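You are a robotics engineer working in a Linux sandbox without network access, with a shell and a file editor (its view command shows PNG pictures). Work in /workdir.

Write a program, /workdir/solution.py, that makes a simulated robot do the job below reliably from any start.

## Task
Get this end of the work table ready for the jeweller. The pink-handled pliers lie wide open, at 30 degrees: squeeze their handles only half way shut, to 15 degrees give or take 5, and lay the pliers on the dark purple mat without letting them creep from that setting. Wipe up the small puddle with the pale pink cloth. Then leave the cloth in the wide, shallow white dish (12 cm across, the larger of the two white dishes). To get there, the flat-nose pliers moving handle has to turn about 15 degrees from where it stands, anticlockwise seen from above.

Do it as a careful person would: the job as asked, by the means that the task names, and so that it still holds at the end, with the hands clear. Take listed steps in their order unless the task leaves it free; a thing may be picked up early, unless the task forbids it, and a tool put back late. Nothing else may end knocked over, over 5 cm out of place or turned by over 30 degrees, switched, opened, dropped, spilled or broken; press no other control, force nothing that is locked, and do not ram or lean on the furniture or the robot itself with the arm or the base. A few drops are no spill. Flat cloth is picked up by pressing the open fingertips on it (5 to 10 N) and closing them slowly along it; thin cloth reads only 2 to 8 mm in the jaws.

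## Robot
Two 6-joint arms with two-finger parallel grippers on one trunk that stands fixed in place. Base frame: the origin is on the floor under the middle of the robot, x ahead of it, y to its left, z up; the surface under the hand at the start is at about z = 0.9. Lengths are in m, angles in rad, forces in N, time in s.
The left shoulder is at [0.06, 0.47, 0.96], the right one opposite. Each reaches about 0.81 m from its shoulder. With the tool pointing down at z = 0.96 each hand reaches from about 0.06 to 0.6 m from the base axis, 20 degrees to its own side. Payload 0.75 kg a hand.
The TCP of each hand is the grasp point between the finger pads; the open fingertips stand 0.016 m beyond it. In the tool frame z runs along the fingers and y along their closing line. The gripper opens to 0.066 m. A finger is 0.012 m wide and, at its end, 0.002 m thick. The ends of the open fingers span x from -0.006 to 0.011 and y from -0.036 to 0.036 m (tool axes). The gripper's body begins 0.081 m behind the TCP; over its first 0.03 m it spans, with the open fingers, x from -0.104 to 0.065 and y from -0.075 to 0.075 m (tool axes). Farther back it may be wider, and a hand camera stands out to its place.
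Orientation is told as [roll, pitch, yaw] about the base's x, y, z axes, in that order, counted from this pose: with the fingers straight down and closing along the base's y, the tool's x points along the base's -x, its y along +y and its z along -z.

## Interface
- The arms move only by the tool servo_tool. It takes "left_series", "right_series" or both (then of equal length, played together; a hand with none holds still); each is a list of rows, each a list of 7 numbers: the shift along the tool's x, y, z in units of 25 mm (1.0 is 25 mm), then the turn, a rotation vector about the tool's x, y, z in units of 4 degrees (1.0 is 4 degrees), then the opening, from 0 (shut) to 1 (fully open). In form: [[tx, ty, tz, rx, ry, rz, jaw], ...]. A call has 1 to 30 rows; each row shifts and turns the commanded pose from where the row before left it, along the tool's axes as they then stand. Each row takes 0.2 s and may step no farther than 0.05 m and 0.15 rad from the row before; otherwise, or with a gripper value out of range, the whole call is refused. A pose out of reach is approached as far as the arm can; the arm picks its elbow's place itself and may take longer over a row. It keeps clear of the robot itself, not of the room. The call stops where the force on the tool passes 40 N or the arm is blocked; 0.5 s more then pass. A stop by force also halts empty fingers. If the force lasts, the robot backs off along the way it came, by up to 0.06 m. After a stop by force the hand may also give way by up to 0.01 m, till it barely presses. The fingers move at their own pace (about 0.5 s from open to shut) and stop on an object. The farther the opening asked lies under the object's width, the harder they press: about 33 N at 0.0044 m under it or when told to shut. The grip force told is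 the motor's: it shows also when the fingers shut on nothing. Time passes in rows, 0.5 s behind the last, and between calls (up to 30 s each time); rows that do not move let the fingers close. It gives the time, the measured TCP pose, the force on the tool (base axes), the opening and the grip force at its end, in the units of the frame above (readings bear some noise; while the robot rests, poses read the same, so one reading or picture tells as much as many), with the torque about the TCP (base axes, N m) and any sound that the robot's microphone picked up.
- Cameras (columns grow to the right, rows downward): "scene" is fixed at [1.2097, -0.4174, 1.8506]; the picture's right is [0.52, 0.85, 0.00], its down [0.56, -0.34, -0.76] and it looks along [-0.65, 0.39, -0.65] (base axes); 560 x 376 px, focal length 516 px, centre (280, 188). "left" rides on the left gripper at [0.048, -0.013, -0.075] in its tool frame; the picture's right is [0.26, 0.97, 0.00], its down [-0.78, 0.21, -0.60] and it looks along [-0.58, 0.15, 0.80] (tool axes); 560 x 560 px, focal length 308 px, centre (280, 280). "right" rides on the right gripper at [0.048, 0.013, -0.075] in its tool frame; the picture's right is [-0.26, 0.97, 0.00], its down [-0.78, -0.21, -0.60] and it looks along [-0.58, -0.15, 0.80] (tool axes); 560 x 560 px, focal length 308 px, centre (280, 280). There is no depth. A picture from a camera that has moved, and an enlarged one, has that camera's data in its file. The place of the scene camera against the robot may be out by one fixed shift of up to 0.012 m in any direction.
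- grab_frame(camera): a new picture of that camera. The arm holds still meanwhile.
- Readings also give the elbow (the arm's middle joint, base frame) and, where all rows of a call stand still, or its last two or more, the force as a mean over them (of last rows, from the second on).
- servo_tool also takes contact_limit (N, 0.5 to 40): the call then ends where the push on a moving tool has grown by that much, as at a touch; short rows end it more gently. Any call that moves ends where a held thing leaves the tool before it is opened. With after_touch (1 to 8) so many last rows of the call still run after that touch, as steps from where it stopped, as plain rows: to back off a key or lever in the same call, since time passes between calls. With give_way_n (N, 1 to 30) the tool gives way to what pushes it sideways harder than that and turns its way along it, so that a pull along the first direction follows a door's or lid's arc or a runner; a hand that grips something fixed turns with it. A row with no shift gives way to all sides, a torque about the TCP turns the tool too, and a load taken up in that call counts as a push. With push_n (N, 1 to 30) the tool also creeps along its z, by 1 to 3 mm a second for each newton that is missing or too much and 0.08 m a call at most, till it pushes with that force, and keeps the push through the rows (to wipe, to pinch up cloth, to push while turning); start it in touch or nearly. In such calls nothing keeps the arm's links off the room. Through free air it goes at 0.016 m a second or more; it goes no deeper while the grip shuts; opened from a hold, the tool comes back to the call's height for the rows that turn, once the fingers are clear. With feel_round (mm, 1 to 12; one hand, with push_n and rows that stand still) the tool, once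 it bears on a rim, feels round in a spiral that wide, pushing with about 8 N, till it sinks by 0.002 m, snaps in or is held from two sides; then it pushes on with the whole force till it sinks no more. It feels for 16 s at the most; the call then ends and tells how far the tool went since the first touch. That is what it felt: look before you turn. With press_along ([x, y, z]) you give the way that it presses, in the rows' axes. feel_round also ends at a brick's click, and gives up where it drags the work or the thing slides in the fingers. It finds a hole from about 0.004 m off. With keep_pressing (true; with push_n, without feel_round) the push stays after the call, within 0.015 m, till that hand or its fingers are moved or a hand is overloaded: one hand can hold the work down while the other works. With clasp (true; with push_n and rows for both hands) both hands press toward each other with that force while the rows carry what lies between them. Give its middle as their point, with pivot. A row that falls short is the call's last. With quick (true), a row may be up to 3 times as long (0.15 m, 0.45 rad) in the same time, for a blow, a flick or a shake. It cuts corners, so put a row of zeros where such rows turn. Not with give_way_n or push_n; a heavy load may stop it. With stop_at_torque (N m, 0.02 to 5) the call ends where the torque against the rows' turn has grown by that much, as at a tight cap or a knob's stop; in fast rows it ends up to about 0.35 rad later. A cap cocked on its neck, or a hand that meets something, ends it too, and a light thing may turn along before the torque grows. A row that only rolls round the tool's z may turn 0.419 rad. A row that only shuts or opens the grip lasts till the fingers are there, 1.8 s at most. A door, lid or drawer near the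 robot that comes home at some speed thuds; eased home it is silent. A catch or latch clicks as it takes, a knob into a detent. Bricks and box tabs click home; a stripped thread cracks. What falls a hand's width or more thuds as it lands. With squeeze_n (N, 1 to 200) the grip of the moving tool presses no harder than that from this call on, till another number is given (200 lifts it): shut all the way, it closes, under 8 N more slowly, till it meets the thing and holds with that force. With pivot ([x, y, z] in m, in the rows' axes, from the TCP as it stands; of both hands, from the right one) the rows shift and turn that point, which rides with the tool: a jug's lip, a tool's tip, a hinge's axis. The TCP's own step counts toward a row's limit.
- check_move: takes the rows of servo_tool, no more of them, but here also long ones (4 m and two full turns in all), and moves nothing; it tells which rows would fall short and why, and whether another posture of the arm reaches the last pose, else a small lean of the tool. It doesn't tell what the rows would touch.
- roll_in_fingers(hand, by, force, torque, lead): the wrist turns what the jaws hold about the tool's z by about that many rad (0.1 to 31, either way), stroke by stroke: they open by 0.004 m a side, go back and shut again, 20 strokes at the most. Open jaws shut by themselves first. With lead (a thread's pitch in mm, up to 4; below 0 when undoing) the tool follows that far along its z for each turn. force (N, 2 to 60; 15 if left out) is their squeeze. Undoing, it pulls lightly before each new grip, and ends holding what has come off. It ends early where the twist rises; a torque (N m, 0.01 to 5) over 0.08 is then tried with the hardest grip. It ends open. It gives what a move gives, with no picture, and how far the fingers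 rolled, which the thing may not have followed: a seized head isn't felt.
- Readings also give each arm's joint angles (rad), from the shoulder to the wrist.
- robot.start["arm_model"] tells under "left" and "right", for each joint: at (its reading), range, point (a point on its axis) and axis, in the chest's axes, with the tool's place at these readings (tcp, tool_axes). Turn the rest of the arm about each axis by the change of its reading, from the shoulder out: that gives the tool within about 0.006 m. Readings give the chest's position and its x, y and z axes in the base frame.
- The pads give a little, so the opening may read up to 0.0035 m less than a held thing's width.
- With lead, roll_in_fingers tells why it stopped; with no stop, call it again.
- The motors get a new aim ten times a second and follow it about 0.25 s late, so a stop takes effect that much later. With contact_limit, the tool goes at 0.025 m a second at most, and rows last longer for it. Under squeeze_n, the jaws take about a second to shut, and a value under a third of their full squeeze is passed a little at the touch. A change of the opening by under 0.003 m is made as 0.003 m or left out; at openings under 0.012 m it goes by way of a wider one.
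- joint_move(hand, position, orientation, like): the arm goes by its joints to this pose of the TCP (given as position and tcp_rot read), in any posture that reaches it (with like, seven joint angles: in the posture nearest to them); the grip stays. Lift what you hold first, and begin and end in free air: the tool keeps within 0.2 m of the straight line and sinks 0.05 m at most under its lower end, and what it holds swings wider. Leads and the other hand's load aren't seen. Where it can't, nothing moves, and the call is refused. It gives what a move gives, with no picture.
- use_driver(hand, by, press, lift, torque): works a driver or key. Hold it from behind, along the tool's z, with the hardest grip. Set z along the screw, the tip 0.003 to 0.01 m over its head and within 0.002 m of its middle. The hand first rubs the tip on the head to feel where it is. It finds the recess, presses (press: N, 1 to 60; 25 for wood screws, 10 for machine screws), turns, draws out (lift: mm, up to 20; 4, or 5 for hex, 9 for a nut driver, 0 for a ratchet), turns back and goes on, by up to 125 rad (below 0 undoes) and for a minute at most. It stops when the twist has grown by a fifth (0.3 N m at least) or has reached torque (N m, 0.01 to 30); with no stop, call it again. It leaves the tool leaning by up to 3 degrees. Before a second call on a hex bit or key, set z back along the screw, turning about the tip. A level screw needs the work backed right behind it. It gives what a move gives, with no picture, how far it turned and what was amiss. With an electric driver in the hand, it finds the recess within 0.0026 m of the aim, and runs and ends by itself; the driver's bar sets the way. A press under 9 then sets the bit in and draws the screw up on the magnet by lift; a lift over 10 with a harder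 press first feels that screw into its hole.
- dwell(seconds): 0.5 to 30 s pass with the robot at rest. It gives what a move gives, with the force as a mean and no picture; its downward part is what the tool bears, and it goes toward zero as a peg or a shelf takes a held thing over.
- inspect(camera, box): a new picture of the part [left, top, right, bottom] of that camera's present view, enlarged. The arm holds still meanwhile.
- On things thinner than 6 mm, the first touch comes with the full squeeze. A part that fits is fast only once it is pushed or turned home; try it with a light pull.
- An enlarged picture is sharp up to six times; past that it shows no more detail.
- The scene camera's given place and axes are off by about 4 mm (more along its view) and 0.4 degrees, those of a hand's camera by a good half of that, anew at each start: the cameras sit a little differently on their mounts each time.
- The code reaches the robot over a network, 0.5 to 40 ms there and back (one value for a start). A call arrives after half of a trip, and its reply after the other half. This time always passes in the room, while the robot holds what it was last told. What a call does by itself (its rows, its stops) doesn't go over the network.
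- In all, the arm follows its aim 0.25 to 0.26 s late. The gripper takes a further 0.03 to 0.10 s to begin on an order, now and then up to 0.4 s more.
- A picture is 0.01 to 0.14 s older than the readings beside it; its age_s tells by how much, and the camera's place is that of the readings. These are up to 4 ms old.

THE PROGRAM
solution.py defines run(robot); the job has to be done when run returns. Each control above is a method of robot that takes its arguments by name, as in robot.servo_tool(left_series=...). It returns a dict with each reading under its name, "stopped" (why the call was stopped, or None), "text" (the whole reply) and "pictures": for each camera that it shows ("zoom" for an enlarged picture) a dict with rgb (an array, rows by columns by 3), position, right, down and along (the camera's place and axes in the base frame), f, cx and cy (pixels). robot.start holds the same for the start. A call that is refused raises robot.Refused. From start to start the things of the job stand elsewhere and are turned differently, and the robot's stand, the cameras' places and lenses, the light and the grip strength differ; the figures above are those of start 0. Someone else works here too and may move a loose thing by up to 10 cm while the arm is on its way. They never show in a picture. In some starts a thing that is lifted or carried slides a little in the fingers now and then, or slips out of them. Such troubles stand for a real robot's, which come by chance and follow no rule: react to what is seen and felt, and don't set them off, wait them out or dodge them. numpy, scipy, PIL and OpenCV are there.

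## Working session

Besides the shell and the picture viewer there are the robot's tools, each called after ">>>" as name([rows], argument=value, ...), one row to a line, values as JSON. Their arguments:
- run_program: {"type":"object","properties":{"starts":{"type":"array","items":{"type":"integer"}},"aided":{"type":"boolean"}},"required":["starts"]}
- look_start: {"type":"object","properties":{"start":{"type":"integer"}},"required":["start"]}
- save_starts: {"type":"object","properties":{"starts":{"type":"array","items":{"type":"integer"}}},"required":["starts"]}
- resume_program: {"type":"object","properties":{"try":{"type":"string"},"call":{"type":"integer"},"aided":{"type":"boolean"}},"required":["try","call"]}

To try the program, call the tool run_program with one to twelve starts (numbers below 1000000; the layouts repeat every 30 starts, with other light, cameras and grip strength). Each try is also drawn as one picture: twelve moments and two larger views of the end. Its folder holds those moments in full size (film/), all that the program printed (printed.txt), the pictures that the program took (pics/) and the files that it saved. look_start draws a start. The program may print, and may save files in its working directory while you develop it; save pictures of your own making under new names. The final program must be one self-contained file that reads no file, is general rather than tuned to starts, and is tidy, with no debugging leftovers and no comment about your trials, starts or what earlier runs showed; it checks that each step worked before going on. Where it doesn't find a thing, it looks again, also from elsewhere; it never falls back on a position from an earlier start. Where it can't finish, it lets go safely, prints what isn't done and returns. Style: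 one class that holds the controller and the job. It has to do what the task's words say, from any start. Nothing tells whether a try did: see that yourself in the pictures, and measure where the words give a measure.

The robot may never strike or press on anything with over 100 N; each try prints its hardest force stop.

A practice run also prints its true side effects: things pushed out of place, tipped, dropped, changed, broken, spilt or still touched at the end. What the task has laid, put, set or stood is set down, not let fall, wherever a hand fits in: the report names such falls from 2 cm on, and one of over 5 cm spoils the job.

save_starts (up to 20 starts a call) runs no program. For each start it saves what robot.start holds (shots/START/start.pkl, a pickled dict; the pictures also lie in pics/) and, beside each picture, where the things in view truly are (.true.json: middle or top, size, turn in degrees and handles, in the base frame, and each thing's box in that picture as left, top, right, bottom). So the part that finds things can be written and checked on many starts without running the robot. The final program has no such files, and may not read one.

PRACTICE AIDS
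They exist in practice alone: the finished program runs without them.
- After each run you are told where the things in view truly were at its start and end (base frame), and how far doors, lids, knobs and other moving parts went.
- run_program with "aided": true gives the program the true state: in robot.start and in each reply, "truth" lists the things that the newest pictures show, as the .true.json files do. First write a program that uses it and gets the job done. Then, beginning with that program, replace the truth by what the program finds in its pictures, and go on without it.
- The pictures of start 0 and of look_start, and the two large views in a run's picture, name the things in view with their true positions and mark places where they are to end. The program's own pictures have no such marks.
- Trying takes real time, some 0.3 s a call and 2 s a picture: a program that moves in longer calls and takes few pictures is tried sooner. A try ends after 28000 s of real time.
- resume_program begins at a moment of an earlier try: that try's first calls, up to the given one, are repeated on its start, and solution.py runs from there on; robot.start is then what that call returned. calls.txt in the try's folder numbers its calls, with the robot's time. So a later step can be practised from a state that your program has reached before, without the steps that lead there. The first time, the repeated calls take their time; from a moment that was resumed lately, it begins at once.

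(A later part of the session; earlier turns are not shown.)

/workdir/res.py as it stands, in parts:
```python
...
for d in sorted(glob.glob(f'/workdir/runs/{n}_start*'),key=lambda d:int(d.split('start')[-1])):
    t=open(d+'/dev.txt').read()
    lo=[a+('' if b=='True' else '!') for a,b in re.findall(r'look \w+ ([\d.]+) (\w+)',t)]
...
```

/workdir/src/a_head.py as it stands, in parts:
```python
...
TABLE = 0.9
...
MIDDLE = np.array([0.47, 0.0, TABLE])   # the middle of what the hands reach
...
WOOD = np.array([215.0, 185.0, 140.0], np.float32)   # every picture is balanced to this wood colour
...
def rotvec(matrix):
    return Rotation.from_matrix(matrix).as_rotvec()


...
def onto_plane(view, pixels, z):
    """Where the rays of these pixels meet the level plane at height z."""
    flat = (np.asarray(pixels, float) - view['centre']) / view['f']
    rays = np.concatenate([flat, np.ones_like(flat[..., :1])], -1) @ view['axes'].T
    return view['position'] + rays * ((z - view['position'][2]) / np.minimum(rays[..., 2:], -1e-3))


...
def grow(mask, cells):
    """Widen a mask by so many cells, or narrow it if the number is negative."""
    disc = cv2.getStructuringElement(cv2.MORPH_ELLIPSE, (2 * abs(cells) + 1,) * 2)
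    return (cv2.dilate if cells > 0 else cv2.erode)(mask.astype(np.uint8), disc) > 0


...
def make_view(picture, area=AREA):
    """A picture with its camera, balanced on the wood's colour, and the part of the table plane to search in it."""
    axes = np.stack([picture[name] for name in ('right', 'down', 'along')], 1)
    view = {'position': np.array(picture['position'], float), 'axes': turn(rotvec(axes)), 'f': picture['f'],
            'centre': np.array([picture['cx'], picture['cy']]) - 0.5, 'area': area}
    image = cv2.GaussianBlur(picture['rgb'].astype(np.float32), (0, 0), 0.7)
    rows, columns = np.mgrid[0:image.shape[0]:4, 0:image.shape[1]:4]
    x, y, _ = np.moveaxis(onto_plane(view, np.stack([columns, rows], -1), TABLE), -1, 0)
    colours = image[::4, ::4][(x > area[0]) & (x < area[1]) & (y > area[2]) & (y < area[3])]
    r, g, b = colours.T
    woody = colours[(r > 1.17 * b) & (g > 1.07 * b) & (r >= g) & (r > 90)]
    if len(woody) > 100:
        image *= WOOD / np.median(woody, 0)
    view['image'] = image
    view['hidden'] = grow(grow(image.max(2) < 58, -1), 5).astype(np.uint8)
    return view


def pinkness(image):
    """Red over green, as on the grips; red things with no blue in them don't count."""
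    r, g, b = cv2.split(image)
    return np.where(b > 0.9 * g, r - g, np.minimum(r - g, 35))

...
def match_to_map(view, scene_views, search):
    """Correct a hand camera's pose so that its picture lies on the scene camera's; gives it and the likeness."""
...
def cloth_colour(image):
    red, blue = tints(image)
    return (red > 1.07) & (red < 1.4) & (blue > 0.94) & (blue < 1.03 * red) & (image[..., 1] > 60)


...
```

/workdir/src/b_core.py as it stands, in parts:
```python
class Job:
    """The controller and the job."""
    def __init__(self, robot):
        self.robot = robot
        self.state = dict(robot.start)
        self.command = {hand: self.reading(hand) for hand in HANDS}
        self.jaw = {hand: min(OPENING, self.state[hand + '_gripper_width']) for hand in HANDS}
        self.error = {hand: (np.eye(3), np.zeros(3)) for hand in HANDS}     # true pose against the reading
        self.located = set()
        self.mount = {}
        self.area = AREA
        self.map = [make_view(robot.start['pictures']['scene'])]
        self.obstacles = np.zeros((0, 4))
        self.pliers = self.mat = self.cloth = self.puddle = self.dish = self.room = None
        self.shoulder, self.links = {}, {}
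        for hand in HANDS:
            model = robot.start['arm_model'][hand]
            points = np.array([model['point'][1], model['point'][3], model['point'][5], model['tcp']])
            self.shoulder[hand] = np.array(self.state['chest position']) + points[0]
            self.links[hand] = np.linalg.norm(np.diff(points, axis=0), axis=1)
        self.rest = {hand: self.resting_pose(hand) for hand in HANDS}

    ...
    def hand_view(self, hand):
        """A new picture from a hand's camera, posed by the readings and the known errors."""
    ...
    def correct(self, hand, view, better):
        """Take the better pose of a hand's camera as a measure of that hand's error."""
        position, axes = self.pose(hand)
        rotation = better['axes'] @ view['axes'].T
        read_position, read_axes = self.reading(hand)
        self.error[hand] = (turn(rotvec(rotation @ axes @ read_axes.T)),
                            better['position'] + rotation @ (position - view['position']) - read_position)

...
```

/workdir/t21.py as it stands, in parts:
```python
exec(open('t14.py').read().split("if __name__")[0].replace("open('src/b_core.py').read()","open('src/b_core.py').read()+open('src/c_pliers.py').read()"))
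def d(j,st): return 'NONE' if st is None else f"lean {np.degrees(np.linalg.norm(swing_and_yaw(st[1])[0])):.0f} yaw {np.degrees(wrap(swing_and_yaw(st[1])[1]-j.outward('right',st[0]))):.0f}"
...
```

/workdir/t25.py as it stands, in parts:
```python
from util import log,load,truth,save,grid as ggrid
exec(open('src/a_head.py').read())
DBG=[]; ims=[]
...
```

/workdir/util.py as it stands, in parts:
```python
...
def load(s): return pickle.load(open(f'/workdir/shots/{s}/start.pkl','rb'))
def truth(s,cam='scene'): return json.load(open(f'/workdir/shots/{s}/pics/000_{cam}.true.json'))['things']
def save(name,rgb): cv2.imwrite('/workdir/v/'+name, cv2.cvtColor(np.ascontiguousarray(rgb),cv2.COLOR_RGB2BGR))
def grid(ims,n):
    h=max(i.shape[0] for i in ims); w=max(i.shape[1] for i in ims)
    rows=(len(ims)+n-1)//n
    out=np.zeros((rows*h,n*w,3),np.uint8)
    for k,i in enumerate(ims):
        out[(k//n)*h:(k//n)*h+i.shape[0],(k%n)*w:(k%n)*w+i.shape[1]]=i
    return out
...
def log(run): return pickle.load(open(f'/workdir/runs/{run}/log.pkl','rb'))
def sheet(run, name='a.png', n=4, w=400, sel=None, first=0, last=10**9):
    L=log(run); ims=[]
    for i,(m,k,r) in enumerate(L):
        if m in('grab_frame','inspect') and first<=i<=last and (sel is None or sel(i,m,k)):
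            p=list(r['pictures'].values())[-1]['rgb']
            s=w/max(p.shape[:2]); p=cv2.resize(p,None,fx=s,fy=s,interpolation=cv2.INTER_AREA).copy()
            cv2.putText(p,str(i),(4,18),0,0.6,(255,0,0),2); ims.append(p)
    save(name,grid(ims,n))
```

```bash
cd /workdir && cat > t27.py <<'E'
import util, numpy as np, cv2
exec(open('src/a_head.py').read())
L=util.log('024_start6')
p=L[144][2]['pictures']['left']
v=make_view(p)
q=L[145][2]['pictures']['zoom']
util.save('a.png',util.grid([p['rgb'],np.clip(v['image'],0,255).astype(np.uint8),(cloth_colour(v['image'])*255).astype(np.uint8)[...,None].repeat(3,2),L[0][2]['pictures']['left']['rgb'],L[0][2]['pictures']['scene']['rgb'],q['rgb']],3))
r=p['rgb'].astype(float)
print([(r[...,k]>=250).mean() for k in range(3)])
print(np.median(v['image']/np.maximum(cv2.GaussianBlur(p['rgb'].astype(np.float32),(0,0),0.7),1),(0,1)))
E
python3 t27.py
```

```text
[np.float64(0.5971588010204082), np.float64(0.3207876275510204), np.float64(0.04118622448979592)]
[0.84384865 0.76269174 0.7970813 ]
```

View /workdir/v/a.png

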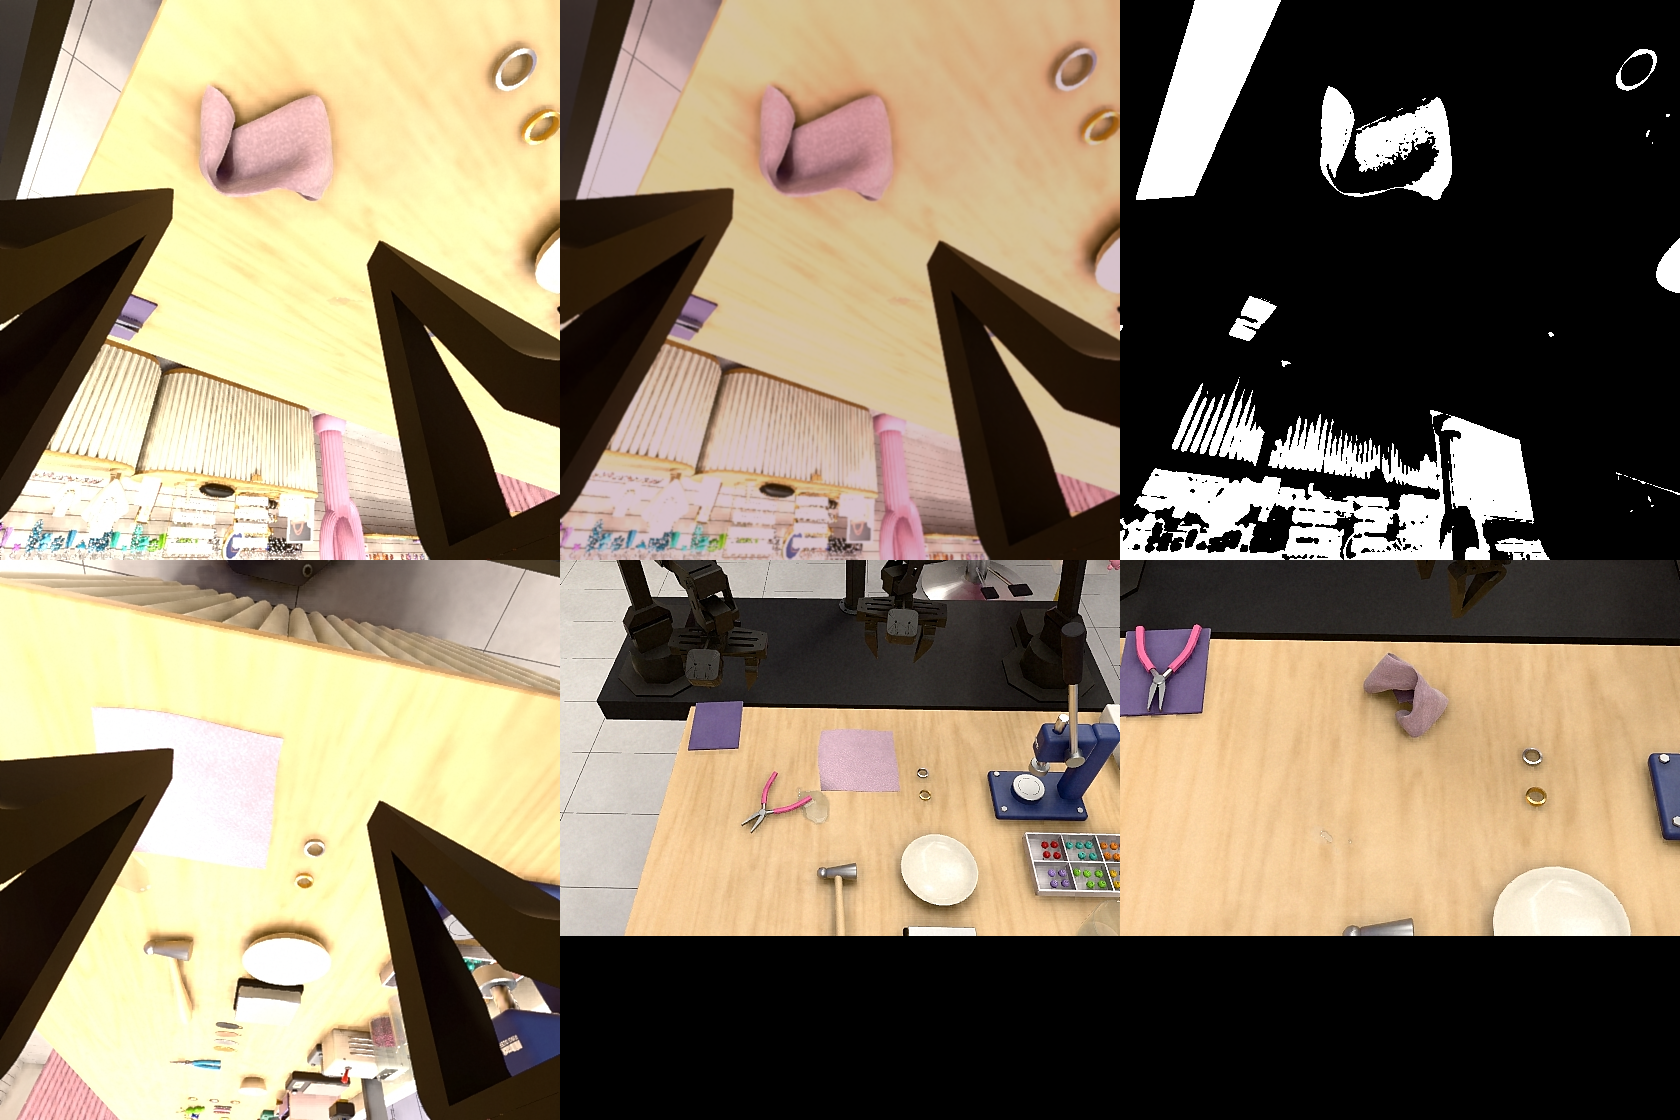

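```bash
cd /workdir && cat > t28.py <<'E'
import util, numpy as np, cv2, glob, sys
exec(open('src/a_head.py').read())
rows=[]
for s in sorted(int(d.split('/')[-1]) for d in glob.glob('shots/*')):
    st=util.load(s)
    for cam in ('scene','left','right'):
        p=st['pictures'][cam]
        v=make_view(p)
        image=cv2.GaussianBlur(p['rgb'].astype(np.float32),(0,0),0.7)
        rr, cc = np.mgrid[0:image.shape[0]:4, 0:image.shape[1]:4]
        x, y, _ = np.moveaxis(onto_plane(v, np.stack([cc, rr], -1), TABLE), -1, 0)
        area=(0.3,0.8,-0.3,0.4)
        colours = image[::4, ::4][(x > area[0]) & (x < area[1]) & (y > area[2]) & (y < area[3])]
        r,g,b=colours.T
        w=colours[(r > 1.17 * b) & (g > 1.07 * b) & (r >= g) & (r > 90)]
        m=np.median(w,0) if len(w) else np.zeros(3)
        rows.append((s,cam,m,(w[:,0]>250).mean() if len(w) else 0,len(w)/max(1,len(colours))))
for cam in ('scene','left','right'):
    R=[r for r in rows if r[1]==cam]
    M=np.array([r[2] for r in R])
    print(cam,'n',len(R),'min',M.min(0),'med',np.median(M,0),'max',M.max(0))
    ok=M[:,0]<245
    print('   r/g',np.percentile(M[ok,0]/M[ok,1],[0,10,50,90,100]).round(3),'b/g',np.percentile(M[ok,2]/M[ok,1],[0,10,50,90,100]).round(3))
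    print('   clipped',[(r[0],r[2].round().tolist(),round(r[3],2),round(r[4],2)) for r in R if r[3]>0.2])
E
python3 t28.py
```

```text
scene n 50 min [179.28168 153.41531 120.19911] med [225.08096 193.75864 149.33624] max [254.21304 225.78209 174.54659]
   r/g [1.089 1.121 1.163 1.209 1.241] b/g [0.727 0.749 0.778 0.809 0.838]
   clipped [(1, [254.0, 225.0, 161.0], np.float64(0.78), 0.81), (9, [254.0, 226.0, 173.0], np.float64(0.75), 0.81), (12, [245.0, 198.0, 144.0], np.float64(0.4), 0.7), (17, [248.0, 211.0, 157.0], np.float64(0.37), 0.76), (21, [250.0, 209.0, 159.0], np.float64(0.48), 0.82), (28, [242.0, 212.0, 165.0], np.float64(0.27), 0.75), (30, [247.0, 215.0, 174.0], np.float64(0.36), 0.78)]
left n 50 min [167.05905 145.14027 113.43497] med [222.04741 191.59242 149.21664] max [254.83125 254.09918 189.72128]
   r/g [1.111 1.124 1.166 1.205 1.259] b/g [0.723 0.741 0.775 0.818 0.832]
   clipped [(6, [255.0, 254.0, 185.0], np.float64(0.88), 0.38), (15, [254.0, 225.0, 176.0], np.float64(0.77), 0.48), (17, [250.0, 208.0, 154.0], np.float64(0.5), 0.49), (18, [254.0, 226.0, 172.0], np.float64(0.79), 0.54), (21, [245.0, 204.0, 157.0], np.float64(0.22), 0.47), (24, [254.0, 215.0, 162.0], np.float64(0.7), 0.53), (27, [246.0, 212.0, 163.0], np.float64(0.38), 0.5), (31, [254.0, 212.0, 155.0], np.float64(0.83), 0.56), (32, [253.0, 206.0, 151.0], np.float64(0.63), 0.53), (38, [242.0, 200.0, 153.0], np.float64(0.3), 0.5), (40, [242.0, 205.0, 161.0], np.float64(0.25), 0.53), (44, [254.0, 225.0, 190.0], np.float64(0.79), 0.49), (46, [243.0, 208.0, 155.0], np.float64(0.28), 0.57), (47, [251.0, 206.0, 158.0], np.float64(0.55), 0.49)]
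right n 50 min [0. 0. 0.] med [217.97823334 189.18152618 149.93467712] max [254.57600403 245.0328064  207.12561035]
   r/g [nan nan nan nan nan] b/g [nan nan nan nan nan]
   clipped [(6, [254.0, 212.0, 155.0], np.float64(0.82), 0.64), (7, [250.0, 214.0, 175.0], np.float64(0.51), 0.57), (8, [254.0, 245.0, 189.0], np.float64(0.95), 0.5), (23, [246.0, 223.0, 183.0], np.float64(0.3), 0.56), (24, [249.0, 206.0, 159.0], np.float64(0.38), 0.55), (29, [254.0, 221.0, 176.0], np.float64(0.78), 0.45), (40, [255.0, 224.0, 179.0], np.float64(0.86), 0.54), (42, [254.0, 241.0, 186.0], np.float64(0.97), 0.63), (43, [253.0, 243.0, 207.0], np.float64(0.7), 0.19)]/workdir/t28.py:23: RuntimeWarning: invalid value encountered in divide
  print('   r/g',np.percentile(M[ok,0]/M[ok,1],[0,10,50,90,100]).round(3),'b/g',np.percentile(M[ok,2]/M[ok,1],[0,10,50,90,100]).round(3))
```

>>> save_starts(starts=[50,51,52,53,54,55,56,57,58,59,60,61,62,63,64,65,66,67,68,69])

```text
shots/50: start.pkl, pics/000_scene.true.json, pics/000_right.true.json, pics/000_left.true.json
shots/51: start.pkl, pics/000_scene.true.json, pics/000_right.true.json, pics/000_left.true.json
shots/52: start.pkl, pics/000_scene.true.json, pics/000_right.true.json, pics/000_left.true.json
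shots/53: start.pkl, pics/000_scene.true.json, pics/000_right.true.json, pics/000_left.true.json
shots/54: start.pkl, pics/000_scene.true.json, pics/000_right.true.json, pics/000_left.true.json
shots/55: start.pkl, pics/000_scene.true.json, pics/000_right.true.json, pics/000_left.true.json
shots/56: start.pkl, pics/000_scene.true.json, pics/000_right.true.json, pics/000_left.true.json
shots/57: start.pkl, pics/000_scene.true.json, pics/000_right.true.json, pics/000_left.true.json
shots/58: start.pkl, pics/000_scene.true.json, pics/000_right.true.json, pics/000_left.true.json
shots/59: start.pkl, pics/000_scene.true.json, pics/000_right.true.json, pics/000_left.true.json
shots/60: start.pkl, pics/000_scene.true.json, pics/000_right.true.json, pics/000_left.true.json
shots/61: start.pkl, pics/000_scene.true.json, pics/000_right.true.json, pics/000_left.true.json
shots/62: start.pkl, pics/000_scene.true.json, pics/000_right.true.json, pics/000_left.true.json
shots/63: start.pkl, pics/000_scene.true.json, pics/000_right.true.json, pics/000_left.true.json
shots/64: start.pkl, pics/000_scene.true.json, pics/000_right.true.json, pics/000_left.true.json
shots/65: start.pkl, pics/000_scene.true.json, pics/000_right.true.json, pics/000_left.true.json
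shots/66: start.pkl, pics/000_scene.true.json, pics/000_right.true.json, pics/000_left.true.json
shots/67: start.pkl, pics/000_scene.true.json, pics/000_right.true.json, pics/000_left.true.json
shots/68: start.pkl, pics/000_scene.true.json, pics/000_right.true.json, pics/000_left.true.json
shots/69: start.pkl, pics/000_scene.true.json, pics/000_right.true.json, pics/000_left.true.json
```

>>> save_starts(starts=[70,71,72,73,74,75,76,77,78,79,80,81,82,83,84,85,86,87,88,89])

```text
shots/70: start.pkl, pics/000_scene.true.json, pics/000_right.true.json, pics/000_left.true.json
shots/71: start.pkl, pics/000_scene.true.json, pics/000_right.true.json, pics/000_left.true.json
shots/72: start.pkl, pics/000_scene.true.json, pics/000_right.true.json, pics/000_left.true.json
shots/73: start.pkl, pics/000_scene.true.json, pics/000_right.true.json, pics/000_left.true.json
shots/74: start.pkl, pics/000_scene.true.json, pics/000_right.true.json, pics/000_left.true.json
shots/75: start.pkl, pics/000_scene.true.json, pics/000_right.true.json, pics/000_left.true.json
shots/76: start.pkl, pics/000_scene.true.json, pics/000_right.true.json, pics/000_left.true.json
shots/77: start.pkl, pics/000_scene.true.json, pics/000_right.true.json, pics/000_left.true.json
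shots/78: start.pkl, pics/000_scene.true.json, pics/000_right.true.json, pics/000_left.true.json
shots/79: start.pkl, pics/000_scene.true.json, pics/000_right.true.json, pics/000_left.true.json
shots/80: start.pkl, pics/000_scene.true.json, pics/000_right.true.json, pics/000_left.true.json
shots/81: start.pkl, pics/000_scene.true.json, pics/000_right.true.json, pics/000_left.true.json
shots/82: start.pkl, pics/000_scene.true.json, pics/000_right.true.json, pics/000_left.true.json
shots/83: start.pkl, pics/000_scene.true.json, pics/000_right.true.json, pics/000_left.true.json
shots/84: start.pkl, pics/000_scene.true.json, pics/000_right.true.json, pics/000_left.true.json
shots/85: start.pkl, pics/000_scene.true.json, pics/000_right.true.json, pics/000_left.true.json
shots/86: start.pkl, pics/000_scene.true.json, pics/000_right.true.json, pics/000_left.true.json
shots/87: start.pkl, pics/000_scene.true.json, pics/000_right.true.json, pics/000_left.true.json
shots/88: start.pkl, pics/000_scene.true.json, pics/000_right.true.json, pics/000_left.true.json
shots/89: start.pkl, pics/000_scene.true.json, pics/000_right.true.json, pics/000_left.true.json
```

>>> save_starts(starts=[90,91,92,93,94,95,96,97,98,99,100,101,102,103,104,105,106,107,108,109])

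```text
shots/90: start.pkl, pics/000_scene.true.json, pics/000_right.true.json, pics/000_left.true.json
shots/91: start.pkl, pics/000_scene.true.json, pics/000_right.true.json, pics/000_left.true.json
shots/92: start.pkl, pics/000_scene.true.json, pics/000_right.true.json, pics/000_left.true.json
shots/93: start.pkl, pics/000_scene.true.json, pics/000_right.true.json, pics/000_left.true.json
shots/94: start.pkl, pics/000_scene.true.json, pics/000_right.true.json, pics/000_left.true.json
shots/95: start.pkl, pics/000_scene.true.json, pics/000_right.true.json, pics/000_left.true.json
shots/96: start.pkl, pics/000_scene.true.json, pics/000_right.true.json, pics/000_left.true.json
shots/97: start.pkl, pics/000_scene.true.json, pics/000_right.true.json, pics/000_left.true.json
shots/98: start.pkl, pics/000_scene.true.json, pics/000_right.true.json, pics/000_left.true.json
shots/99: start.pkl, pics/000_scene.true.json, pics/000_right.true.json, pics/000_left.true.json
shots/100: start.pkl, pics/000_scene.true.json, pics/000_right.true.json, pics/000_left.true.json
shots/101: start.pkl, pics/000_scene.true.json, pics/000_right.true.json, pics/000_left.true.json
shots/102: start.pkl, pics/000_scene.true.json, pics/000_right.true.json, pics/000_left.true.json
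shots/103: start.pkl, pics/000_scene.true.json, pics/000_right.true.json, pics/000_left.true.json
shots/104: start.pkl, pics/000_scene.true.json, pics/000_right.true.json, pics/000_left.true.json
shots/105: start.pkl, pics/000_scene.true.json, pics/000_right.true.json, pics/000_left.true.json
shots/106: start.pkl, pics/000_scene.true.json, pics/000_right.true.json, pics/000_left.true.json
shots/107: start.pkl, pics/000_scene.true.json, pics/000_right.true.json, pics/000_left.true.json
shots/108: start.pkl, pics/000_scene.true.json, pics/000_right.true.json, pics/000_left.true.json
shots/109: start.pkl, pics/000_scene.true.json, pics/000_right.true.json, pics/000_left.true.json
```

```bash
cd /workdir && python3 t28.py 2>/dev/null | sed 's/np.float64//g; s/\.0,/,/g; s/\.0\]/]/g' | cut -c1-900; python3 - <<'E'
import util
print([ (t['name'],[k for k in t if k not in('name','box')]) for t in util.truth(0)][:12])
E
nproc
```

```text
scene n 110 min [173.2614   153.41531  115.905075] med [224.82257 191.52014 148.06274] max [254.21304 233.97849 178.5763 ]
   r/g [1.02  1.119 1.169 1.223 1.272] b/g [0.693 0.741 0.774 0.807 0.842]
   clipped [(1, [254, 225, 161], (0.78), 0.81), (9, [254, 226, 173], (0.75), 0.81), (12, [245, 198, 144], (0.4), 0.7), (17, [248, 211, 157], (0.37), 0.76), (21, [250, 209, 159], (0.48), 0.82), (28, [242, 212, 165], (0.27), 0.75), (30, [247, 215, 174], (0.36), 0.78), (55, [252, 215, 165], (0.58), 0.76), (58, [254, 234, 176], (0.73), 0.7), (62, [254, 226, 173], (0.69), 0.75), (66, [254, 224, 174], (0.68), 0.76), (70, [245, 206, 152], (0.39), 0.68), (76, [249, 203, 151], (0.44), 0.74), (86, [248, 206, 157], (0.44), 0.8), (88, [246, 196, 138], (0.35), 0.81), (107, [246, 222, 179], (0.26), 0.79)]
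left n 110 min [167.05905 145.14027 113.43497] med [220.64915 187.5229  146.38567] max [254.83125 254.09918 189.72128]
   r/g [1.108 1.128 1.171 1.212 1.259] b/g [0.717 0.739 0.772 0.812 0.832]
   clipped [(6, [255, 254, 185], (0.88), 0.38), (15, [254, 225, 176], (0.77), 0.48), (17, [250, 208, 154], (0.5), 0.49), (18, [254, 226, 172], (0.79), 0.54), (21, [245, 204, 157], (0.22), 0.47), (24, [254, 215, 162], (0.7), 0.53), (27, [246, 212, 163], (0.38), 0.5), (31, [254, 212, 155], (0.83), 0.56), (32, [253, 206, 151], (0.63), 0.53), (38, [242, 200, 153], (0.3), 0.5), (40, [242, 205, 161], (0.25), 0.53), (44, [254, 225, 190], (0.79), 0.49), (46, [243, 208, 155], (0.28), 0.57), (47, [251, 206, 158], (0.55), 0.49), (65, [246, 201, 153], (0.36), 0.51), (71, [248, 201, 152], (0.46), 0.55), (78, [253, 215, 165], (0.56), 0.56), (81, [246, 206, 160], (0.33), 0.45), (84, [240, 199, 150], (0.33), 0.48), (86, [246, 208, 159], (0.39), 0.49), (88, [243, 202, 145], (0.29), 0.52), (102, [242, 212, 169], (0.22), 0.5), (103, [252, 207, 158], (0.56), 0.5), (104, [253, 216, 168], (0.68), 0.52)]
right n 110 min [0. 0. 0.] med [217.91147614 186.9755249  147.57938385] max [254.71228027 245.0328064  207.12561035]
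   r/g [nan nan nan nan nan] b/g [nan nan nan nan nan]
   clipped [(6, [254, 212, 155], (0.82), 0.64), (7, [250, 214, 175], (0.51), 0.57), (8, [254, 245, 189], (0.95), 0.5), (23, [246, 223, 183], (0.3), 0.56), (24, [249, 206, 159], (0.38), 0.55), (29, [254, 221, 176], (0.78), 0.45), (40, [255, 224, 179], (0.86), 0.54), (42, [254, 241, 186], (0.97), 0.63), (43, [253, 243, 207], (0.7), 0.19), (50, [254, 224, 170], (0.74), 0.5), (67, [255, 227, 171], (0.93), 0.47), (73, [254, 228, 180], (0.85), 0.5), (83, [254, 226, 187], (0.9), 0.61), (93, [242, 209, 162], (0.26), 0.55), (95, [243, 204, 150], (0.31), 0.52), (99, [244, 207, 158], (0.33), 0.63), (104, [255, 230, 182], (0.89), 0.57)]
[('flat-nose pliers moving handle', ['centre', 'moves', 'axis', 'pivot', 'now', 'shut_open']), ('flat-nose pliers', ['centre', 'size', 'yaw', 'tilt', 'foot_top_z']), ('bead mat', ['top', 'size', 'yaw']), ('polishing cloth', ['centre', 'corners', 'top_z', 'own_corners', 'lies_open']), ('drip dish', ['top', 'size', 'yaw']), ('bead mat', ['centre', 'size', 'yaw', 'tilt', 'foot_top_z']), ('plain ring', ['centre', 'size', 'yaw', 'tilt', 'foot_top_z']), ('plain ring', ['centre', 'size', 'yaw', 'tilt', 'foot_top_z']), ('ring reducing press ram', ['centre', 'moves', 'axis', 'now', 'shut_open']), ('ring reducing press lever', ['centre', 'handles', 'moves', 'axis', 'pivot', 'now', 'shut_open']), ('drip dish', ['centre', 'size', 'yaw', 'tilt', 'foot_top_z'])]
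2
```

```bash
cd /workdir && cp -r src src_v1 && python3 - <<'E'
s=open('src/a_head.py').read()
old=s[s.index("    r, g, b = colours.T\n"):s.index("    view['image'] = image\n")]
new='''    r, g, b = colours.T
    woody = colours[(r > 1.13 * b) & (g > 1.09 * b) & (r > 0.98 * g) & (r > 90)]
    if len(woody) > 100:
        wood = np.median(woody, 0)
        # Where a bright picture has cut off the wood's red or green, the next darker colour tells how strong it is.
        for k in (1, 0):
            if wood[k] > 247:
                wood[k] = max(wood[k], wood[k + 1] * WOOD[k] / WOOD[k + 1])
        cut = image[..., 0] > 250
        image *= WOOD / wood
        cut &= image[..., 2] < 0.87 * image[..., 1]
        image[cut, 0] = np.maximum(image[cut, 0], image[cut, 1] * WOOD[0] / WOOD[1])
'''
open('src/a_head.py','w').write(s.replace(old,new))
E
cat > t29.py <<'E'
import util, numpy as np, cv2, sys
old={}; exec(open('src_v1/a_head.py').read(),old)
new={}; exec(open('src/a_head.py').read(),new)
ims=[]
for s,cam in [(6,'left'),(6,'right'),(8,'right'),(42,'right'),(43,'right'),(44,'left'),(7,'left'),(67,'right'),(83,'right'),(104,'right'),(18,'left'),(15,'left')]:
    st=util.load(s); out=[]
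    tc=[t for t in util.truth(s) if t['name']=='polishing cloth'][0]['centre']
    for M in (old,new):
        sc=M['make_view'](st['pictures']['scene']); area=M['find_table'](sc)
        v=M['make_view'](st['pictures'][cam],area)
        b,l=M['match_to_map'](v,[sc],0.056)
        c=M['find_cloth'](b)
        out.append((round(l,2), None if c is None else (np.round((c['middle']-tc)[:2]*1000).tolist(),round(float(c['shown']),2))))
        ims.append(cv2.resize(np.clip(v['image'],0,255).astype(np.uint8),(230,230),interpolation=cv2.INTER_AREA))
    print(s,cam,out)
util.save('a.png',util.grid(ims,6))
E
python3 t29.py
```

```text
6 left [(0.72, ([0.0, 1.0], 0.86)), (0.74, None)]
6 right [(0.85, ([-3.0, -77.0], 0.39)), (0.87, ([-3.0, -77.0], 0.39))]
8 right [(0.83, ([276.0, -374.0], 0.88)), (0.85, ([-5.0, -73.0], 0.65))]
42 right [(0.75, ([206.0, -375.0], 0.94)), (0.78, None)]
43 right [(0.82, ([-19.0, -38.0], 0.41)), (0.79, None)]
44 left [(0.7, ([3.0, 8.0], 0.72)), (0.72, ([2.0, 8.0], 0.72))]
7 left [(0.36, None), (0.36, None)]
67 right [(0.78, ([73.0, -327.0], 0.86)), (0.77, ([-16.0, -4.0], 0.41))]
83 right [(0.84, None), (0.8, None)]
104 right [(0.8, ([-42.0, -46.0], 0.41)), (0.8, ([-42.0, -46.0], 0.41))]
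18 left [(0.76, ([-4.0, 8.0], 0.71)), (0.79, ([-4.0, 8.0], 0.72))]
15 left [(0.78, ([-6.0, -2.0], 0.98)), (0.78, ([-6.0, -2.0], 0.98))]
```

View /workdir/v/a.png

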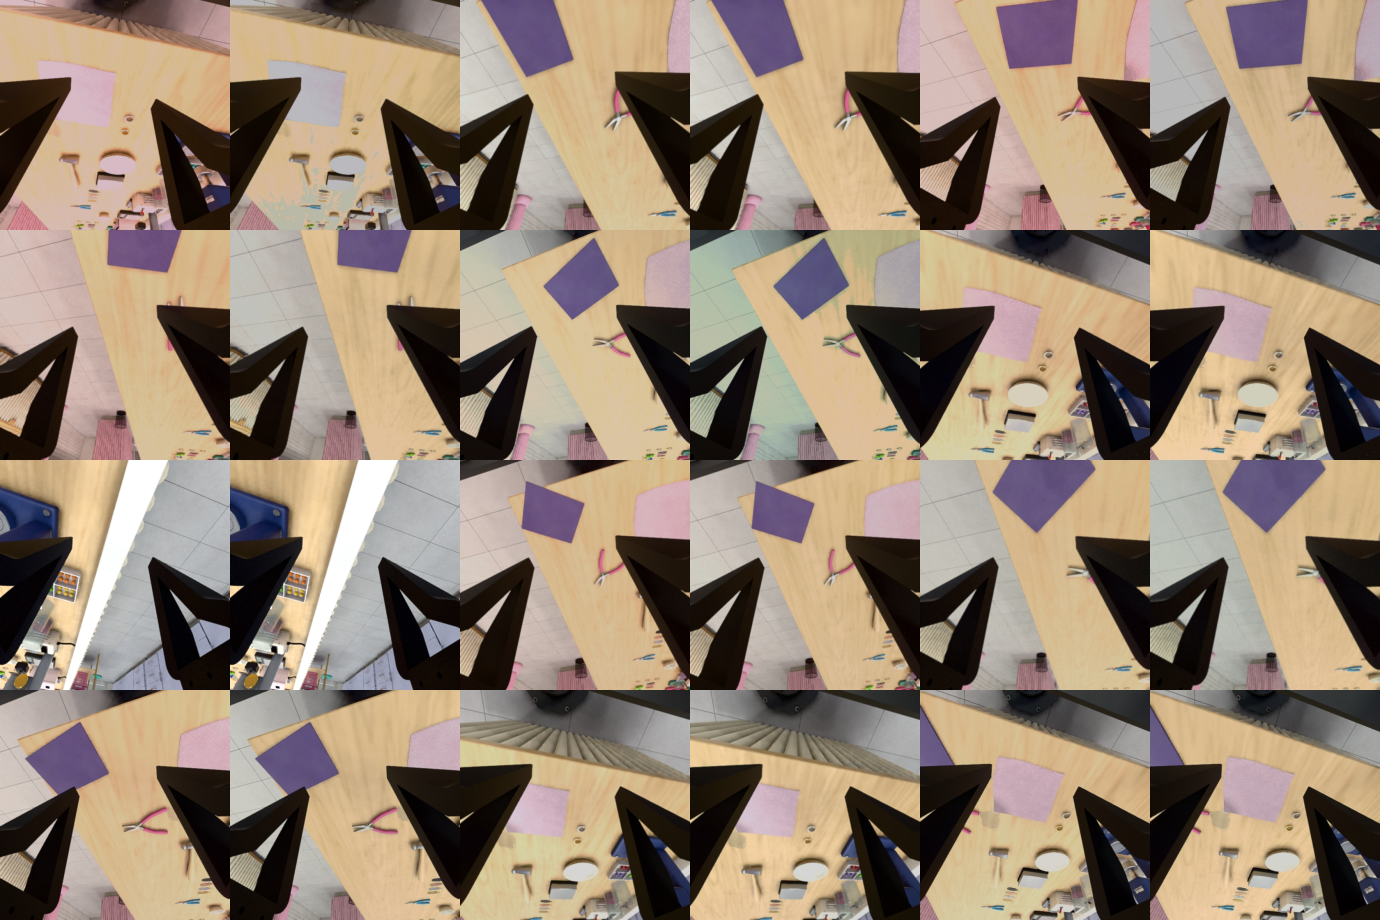

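```bash
cd /workdir && python3 - <<'E'
s=open('src/a_head.py').read()
old=s[s.index("    r, g, b = colours.T\n"):s.index("    view['image'] = image\n")]
new='''    r, g, b = colours.T
    woody = colours[(r > 1.13 * b) & (g > 1.09 * b) & (r > 0.98 * g) & (r > 90)]
    if len(woody) > 100:
        # A bright picture cuts off the red of wood and cloth; there it is reckoned from the green.
        uncut = woody[woody[:, 0] < 248]
        redness = np.median(uncut[:, 0] / uncut[:, 1]) if len(uncut) > 100 else WOOD[0] / WOOD[1]
        r, g, b = cv2.split(image)
        image[..., 0] = np.where((r > 250) & ((g < 243) | (b < 0.85 * g)), np.maximum(r, redness * g), r)
        wood = np.median(woody, 0)
        image *= WOOD / [wood[0] if wood[0] < 248 else max(wood[0], redness * wood[1]), wood[1], wood[2]]
'''
open('src/a_head.py','w').write(s.replace(old,new))
E
python3 t29.py
```

```text
6 left [(0.72, ([0.0, 1.0], 0.86)), (0.74, None)]
6 right [(0.85, ([-3.0, -77.0], 0.39)), (0.85, ([-3.0, -77.0], 0.39))]
8 right [(0.83, ([276.0, -374.0], 0.88)), (0.85, ([-3.0, -71.0], 0.44))]
42 right [(0.75, ([206.0, -375.0], 0.94)), (0.78, None)]
43 right [(0.82, ([-19.0, -38.0], 0.41)), (0.82, ([-19.0, -38.0], 0.42))]
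44 left [(0.7, ([3.0, 8.0], 0.72)), (0.71, ([3.0, 8.0], 0.72))]
7 left [(0.36, None), (0.36, None)]
67 right [(0.78, ([73.0, -327.0], 0.86)), (0.77, ([-16.0, -3.0], 0.4))]
83 right [(0.84, None), (0.82, None)]
104 right [(0.8, ([-42.0, -46.0], 0.41)), (0.79, ([-42.0, -46.0], 0.41))]
18 left [(0.76, ([-4.0, 8.0], 0.71)), (0.77, ([-4.0, 8.0], 0.71))]
15 left [(0.78, ([-6.0, -2.0], 0.98)), (0.78, ([-6.0, -2.0], 0.98))]
```

View /workdir/v/a.png

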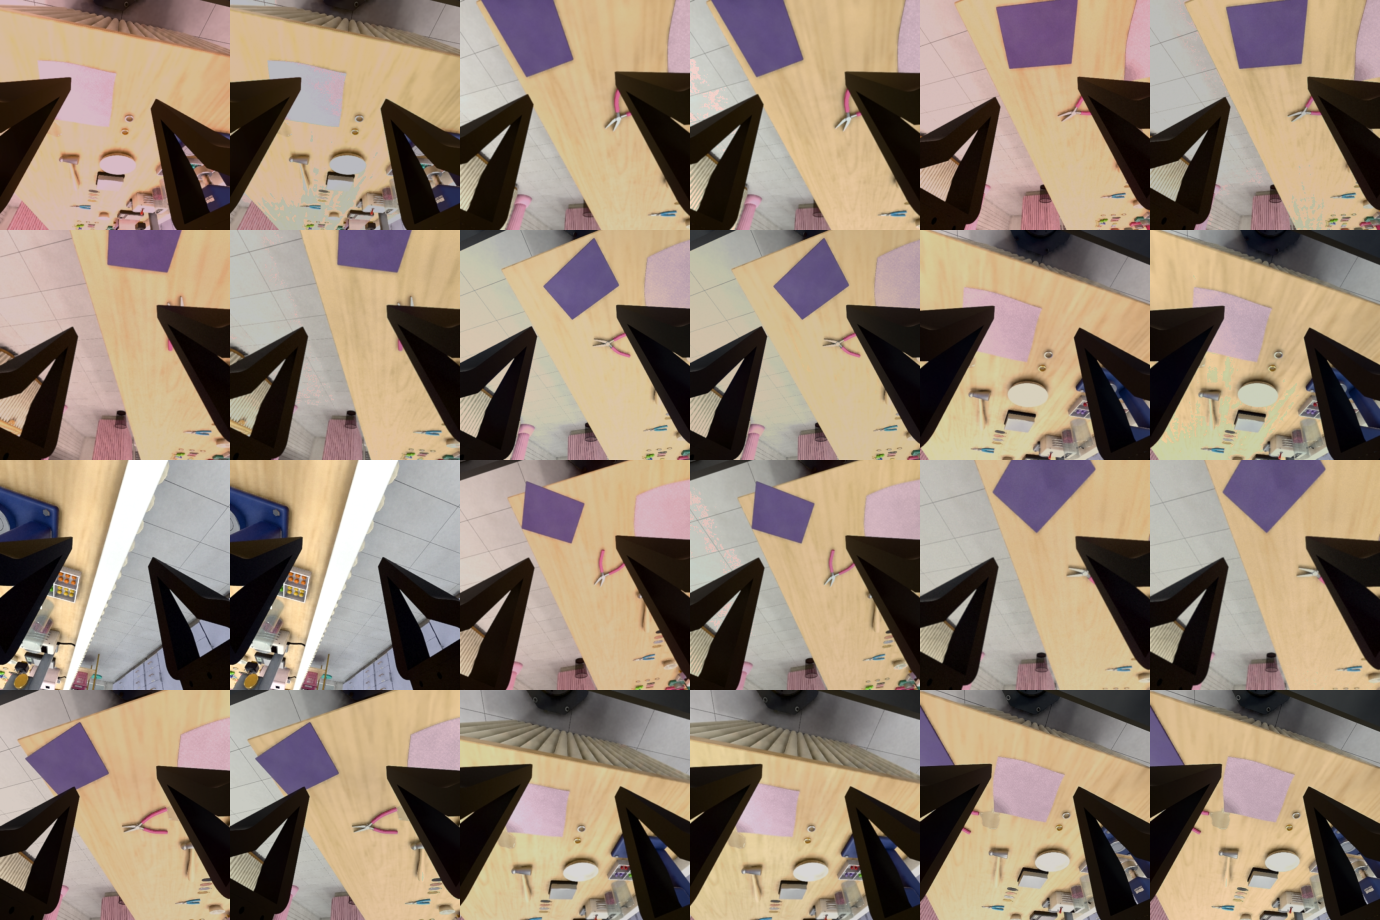

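```bash
cd /workdir && grep -h "look.*False" runs/02[04]_start*/dev.txt -H | cut -c1-140; cat > t30.py <<'E'
import util, numpy as np, cv2, re, glob
ims=[]
for d in sorted(glob.glob('runs/02[04]_start*')):
    L=None
    for m in re.finditer(r'#(\d+)\] look (\w+) ([\d.]+) False',open(d+'/dev.txt').read()):
        L=L or util.log(d[5:]); n=int(m[1])
        a=L[n-2][2]['pictures'][m[2]]['rgb']; b=L[n-1][2]['pictures']['zoom']['rgb']
        a=cv2.resize(a,(330,330),interpolation=cv2.INTER_AREA); s=330/max(b.shape[:2]); b=cv2.resize(b,None,fx=s,fy=s,interpolation=cv2.INTER_AREA)
        cv2.putText(a,d[9:]+' '+m[3],(4,18),0,0.6,(255,0,0),2)
        ims+=[a,b]
util.save('a.png',util.grid(ims,4))
E
python3 t30.py
```

```text
runs/020_start12/dev.txt:[118s #87] look right 0.52 False error [-16.9   1.5   7.1] [14.9  5.6 -7.7]
runs/020_start31/dev.txt:[15s #15] look left 0.46 False error [-1.   4.5 -2.1] [12.9 -9.2 -3.4]
runs/024_start10/dev.txt:[79s #63] look right 0.56 False error [1.9 0.8 0.5] [-14.7   1.5  -0.8]
runs/024_start14/dev.txt:[134s #95] look right 0.74 False error [ -1.2 -12.7   0.5] [-19.8   4.1 -15.9]
runs/024_start6/dev.txt:[210s #146] look left 0.53 False error [-0.9 -4.4 -4.6] [ -2.8 -14.2  -1.5]
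runs/024_start7/dev.txt:[229s #173] look left 0.27 False error [0.8 0.7 1.7] [-19.2  -6.7   1.3]
runs/024_start9/dev.txt:[150s #110] look right 0.64 False error [-3.3 -2.9 -0. ] [ -0.1 -12.4  -9.6]
```

View /workdir/v/a.png

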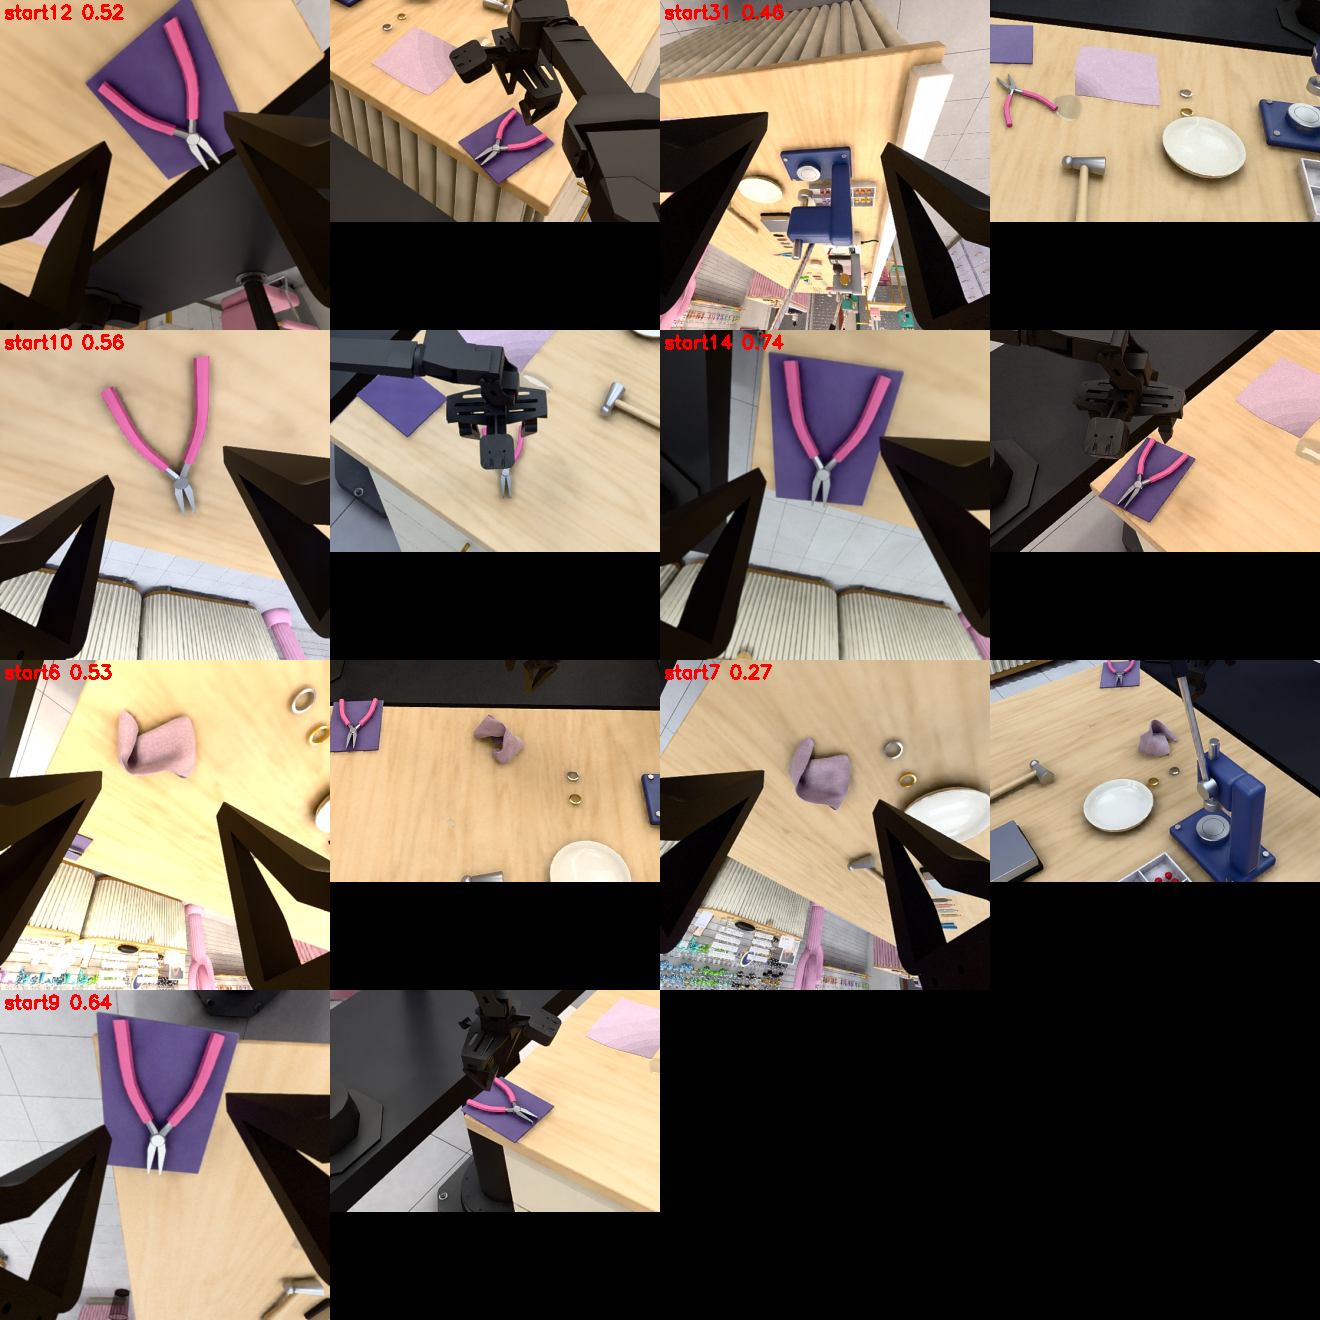

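```bash
cd /workdir && python3 - <<'E'
s=open('src/a_head.py').read()
old=s[s.index("        # A bright picture cuts off"):s.index("    view['image'] = image\n")]
new='''        # A bright picture cuts off the red of wood and cloth; there it is reckoned from the green.
        wood, uncut = np.median(woody, 0), woody[woody[:, 0] < 248]
        redness = np.median(uncut[:, 0] / uncut[:, 1]) if len(uncut) > 100 else WOOD[0] / WOOD[1]
        r, g, b = cv2.split(image)
        cut = (r > 250) & ((g < 243) | (b < 0.85 * g) | (wood[1] > 238))
        image[cut, 0] = np.maximum(r, redness * g)[cut]
        image *= WOOD / [wood[0] if wood[0] < 248 else max(wood[0], redness * wood[1]), wood[1], wood[2]]
'''
open('src/a_head.py','w').write(s.replace(old,new))
E
cat > t31.py <<'E'
import util, numpy as np, cv2, re, glob, pickle
exec(open('src/a_head.py').read()+open('src/b_core.py').read())
np.set_printoptions(precision=1,suppress=True)
for d in sorted(glob.glob('runs/02[04]_start*')):
    t=open(d+'/dev.txt').read()
    if 'CKPT stow' not in t: continue
    L=None
    for m in re.finditer(r'#(\d+)\] look (\w+) ([\d.]+) (\w+)',t[t.index('CKPT stow'):]):
        L=L or util.log(d[5:]); n=int(m[1]); hand=m[2]
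        j=Job.__new__(Job); j.__dict__.update(pickle.load(open(d+'/ckpt_stow_cloth.pkl','rb')))
        class R:
            def grab_frame(s,camera): return L[n-2][2]
        j.robot=R(); v=j.hand_view(hand)
        maps=j.map[:2]+[make_view(L[n-1][2]['pictures']['zoom'],j.area)]
        out=[]
        for mask in (0,1):
            def hide(w):
                if not mask: return w
                cells=int(0.008*w['f']/np.linalg.norm(w['position']-MIDDLE))+1
                return dict(w,hidden=w['hidden']|grow(grow(cloth_colour(w['image']),-1),min(cells,20)))
            b,l=match_to_map(hide(v),[hide(w) for w in maps],0.056)
            e=j.error[hand]; j.correct(hand,v,b); r,s=j.error[hand]; j.error[hand]=e
            out.append(f'{l:.2f} {np.degrees(rotvec(r))} {s*1000}')
        print(d[9:],hand,m[3],m[4],'|',' | '.join(out))
E
python3 t31.py
```

```text
start12 left 0.59 True | 0.60 [-2.5 -1.   6.1] [-56.6 -26.4 -21.8] | 0.72 [-2.6 -0.9  6. ] [-54.8 -25.9 -22.9]
start12 left 0.65 True | 0.64 [-4.2 -2.   4.5] [-28.5 -36.5 -32. ] | 0.68 [-4.4 -3.   3.9] [-27.6 -33.1 -39.7]
start3 left 0.71 True | 0.69 [ 2.3 -2.4 -2.5] [ 7.8  2.7 17.7] | 0.81 [ 2.2 -2.4 -2.5] [ 8.4  3.1 17. ]
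start31 left 0.61 True | 0.59 [ 0.1 -0.9 -2. ] [ 2.  -9.6  1.3] | 0.73 [-0.  -0.6 -2.2] [ 6.7 -8.7  0.4]
start10 left 0.66 True | 0.66 [-2.9 -0.4 -4. ] [ 13.5  -1.3 -26.8] | 0.84 [-2.9 -0.4 -4. ] [ 13.2  -1.5 -26.3]
start14 left 0.6 True | 0.58 [-1.9  1.   1.5] [-12.7  -4.6 -16.5] | 0.78 [-1.9  1.2  1.5] [-10.9  -4.7 -15.5]
start4 left 0.71 True | 0.71 [2.  2.  0.7] [-18.2   2.4  17.2] | 0.81 [2.  2.1 0.7] [-16.7   2.5  17.1]
start5 left 0.63 True | 0.63 [0.7 0.4 1.6] [-7.7 15.3  5.7] | 0.73 [0.7 0.4 1.7] [-8.4 14.9  6.3]
start6 left 0.53 False | 0.58 [-0.9 -4.4 -4.5] [ 33.2 -10.  -15.1] | 0.75 [-1.  -4.3 -4.7] [ 35.3  -9.5 -15.5]
start7 left 0.27 False | 0.27 [1.1 1.  1.5] [-29.9  -7.5  13.8] | 0.53 [-5.   1.7  3.4] [-39.6   8.6 -31.4]
start8 left 0.72 True | 0.72 [ 0.4 -1.2  0.4] [-11.4  -1.9  -0.7] | 0.81 [ 0.4 -1.1  0.5] [-10.6  -2.   -0.9]
start9 left 0.66 True | 0.64 [-0.4 -4.4  0.4] [  5.9 -36.7 -13.7] | 0.78 [-0.2 -4.7  0.8] [  1.2 -38.6 -13.1]
```

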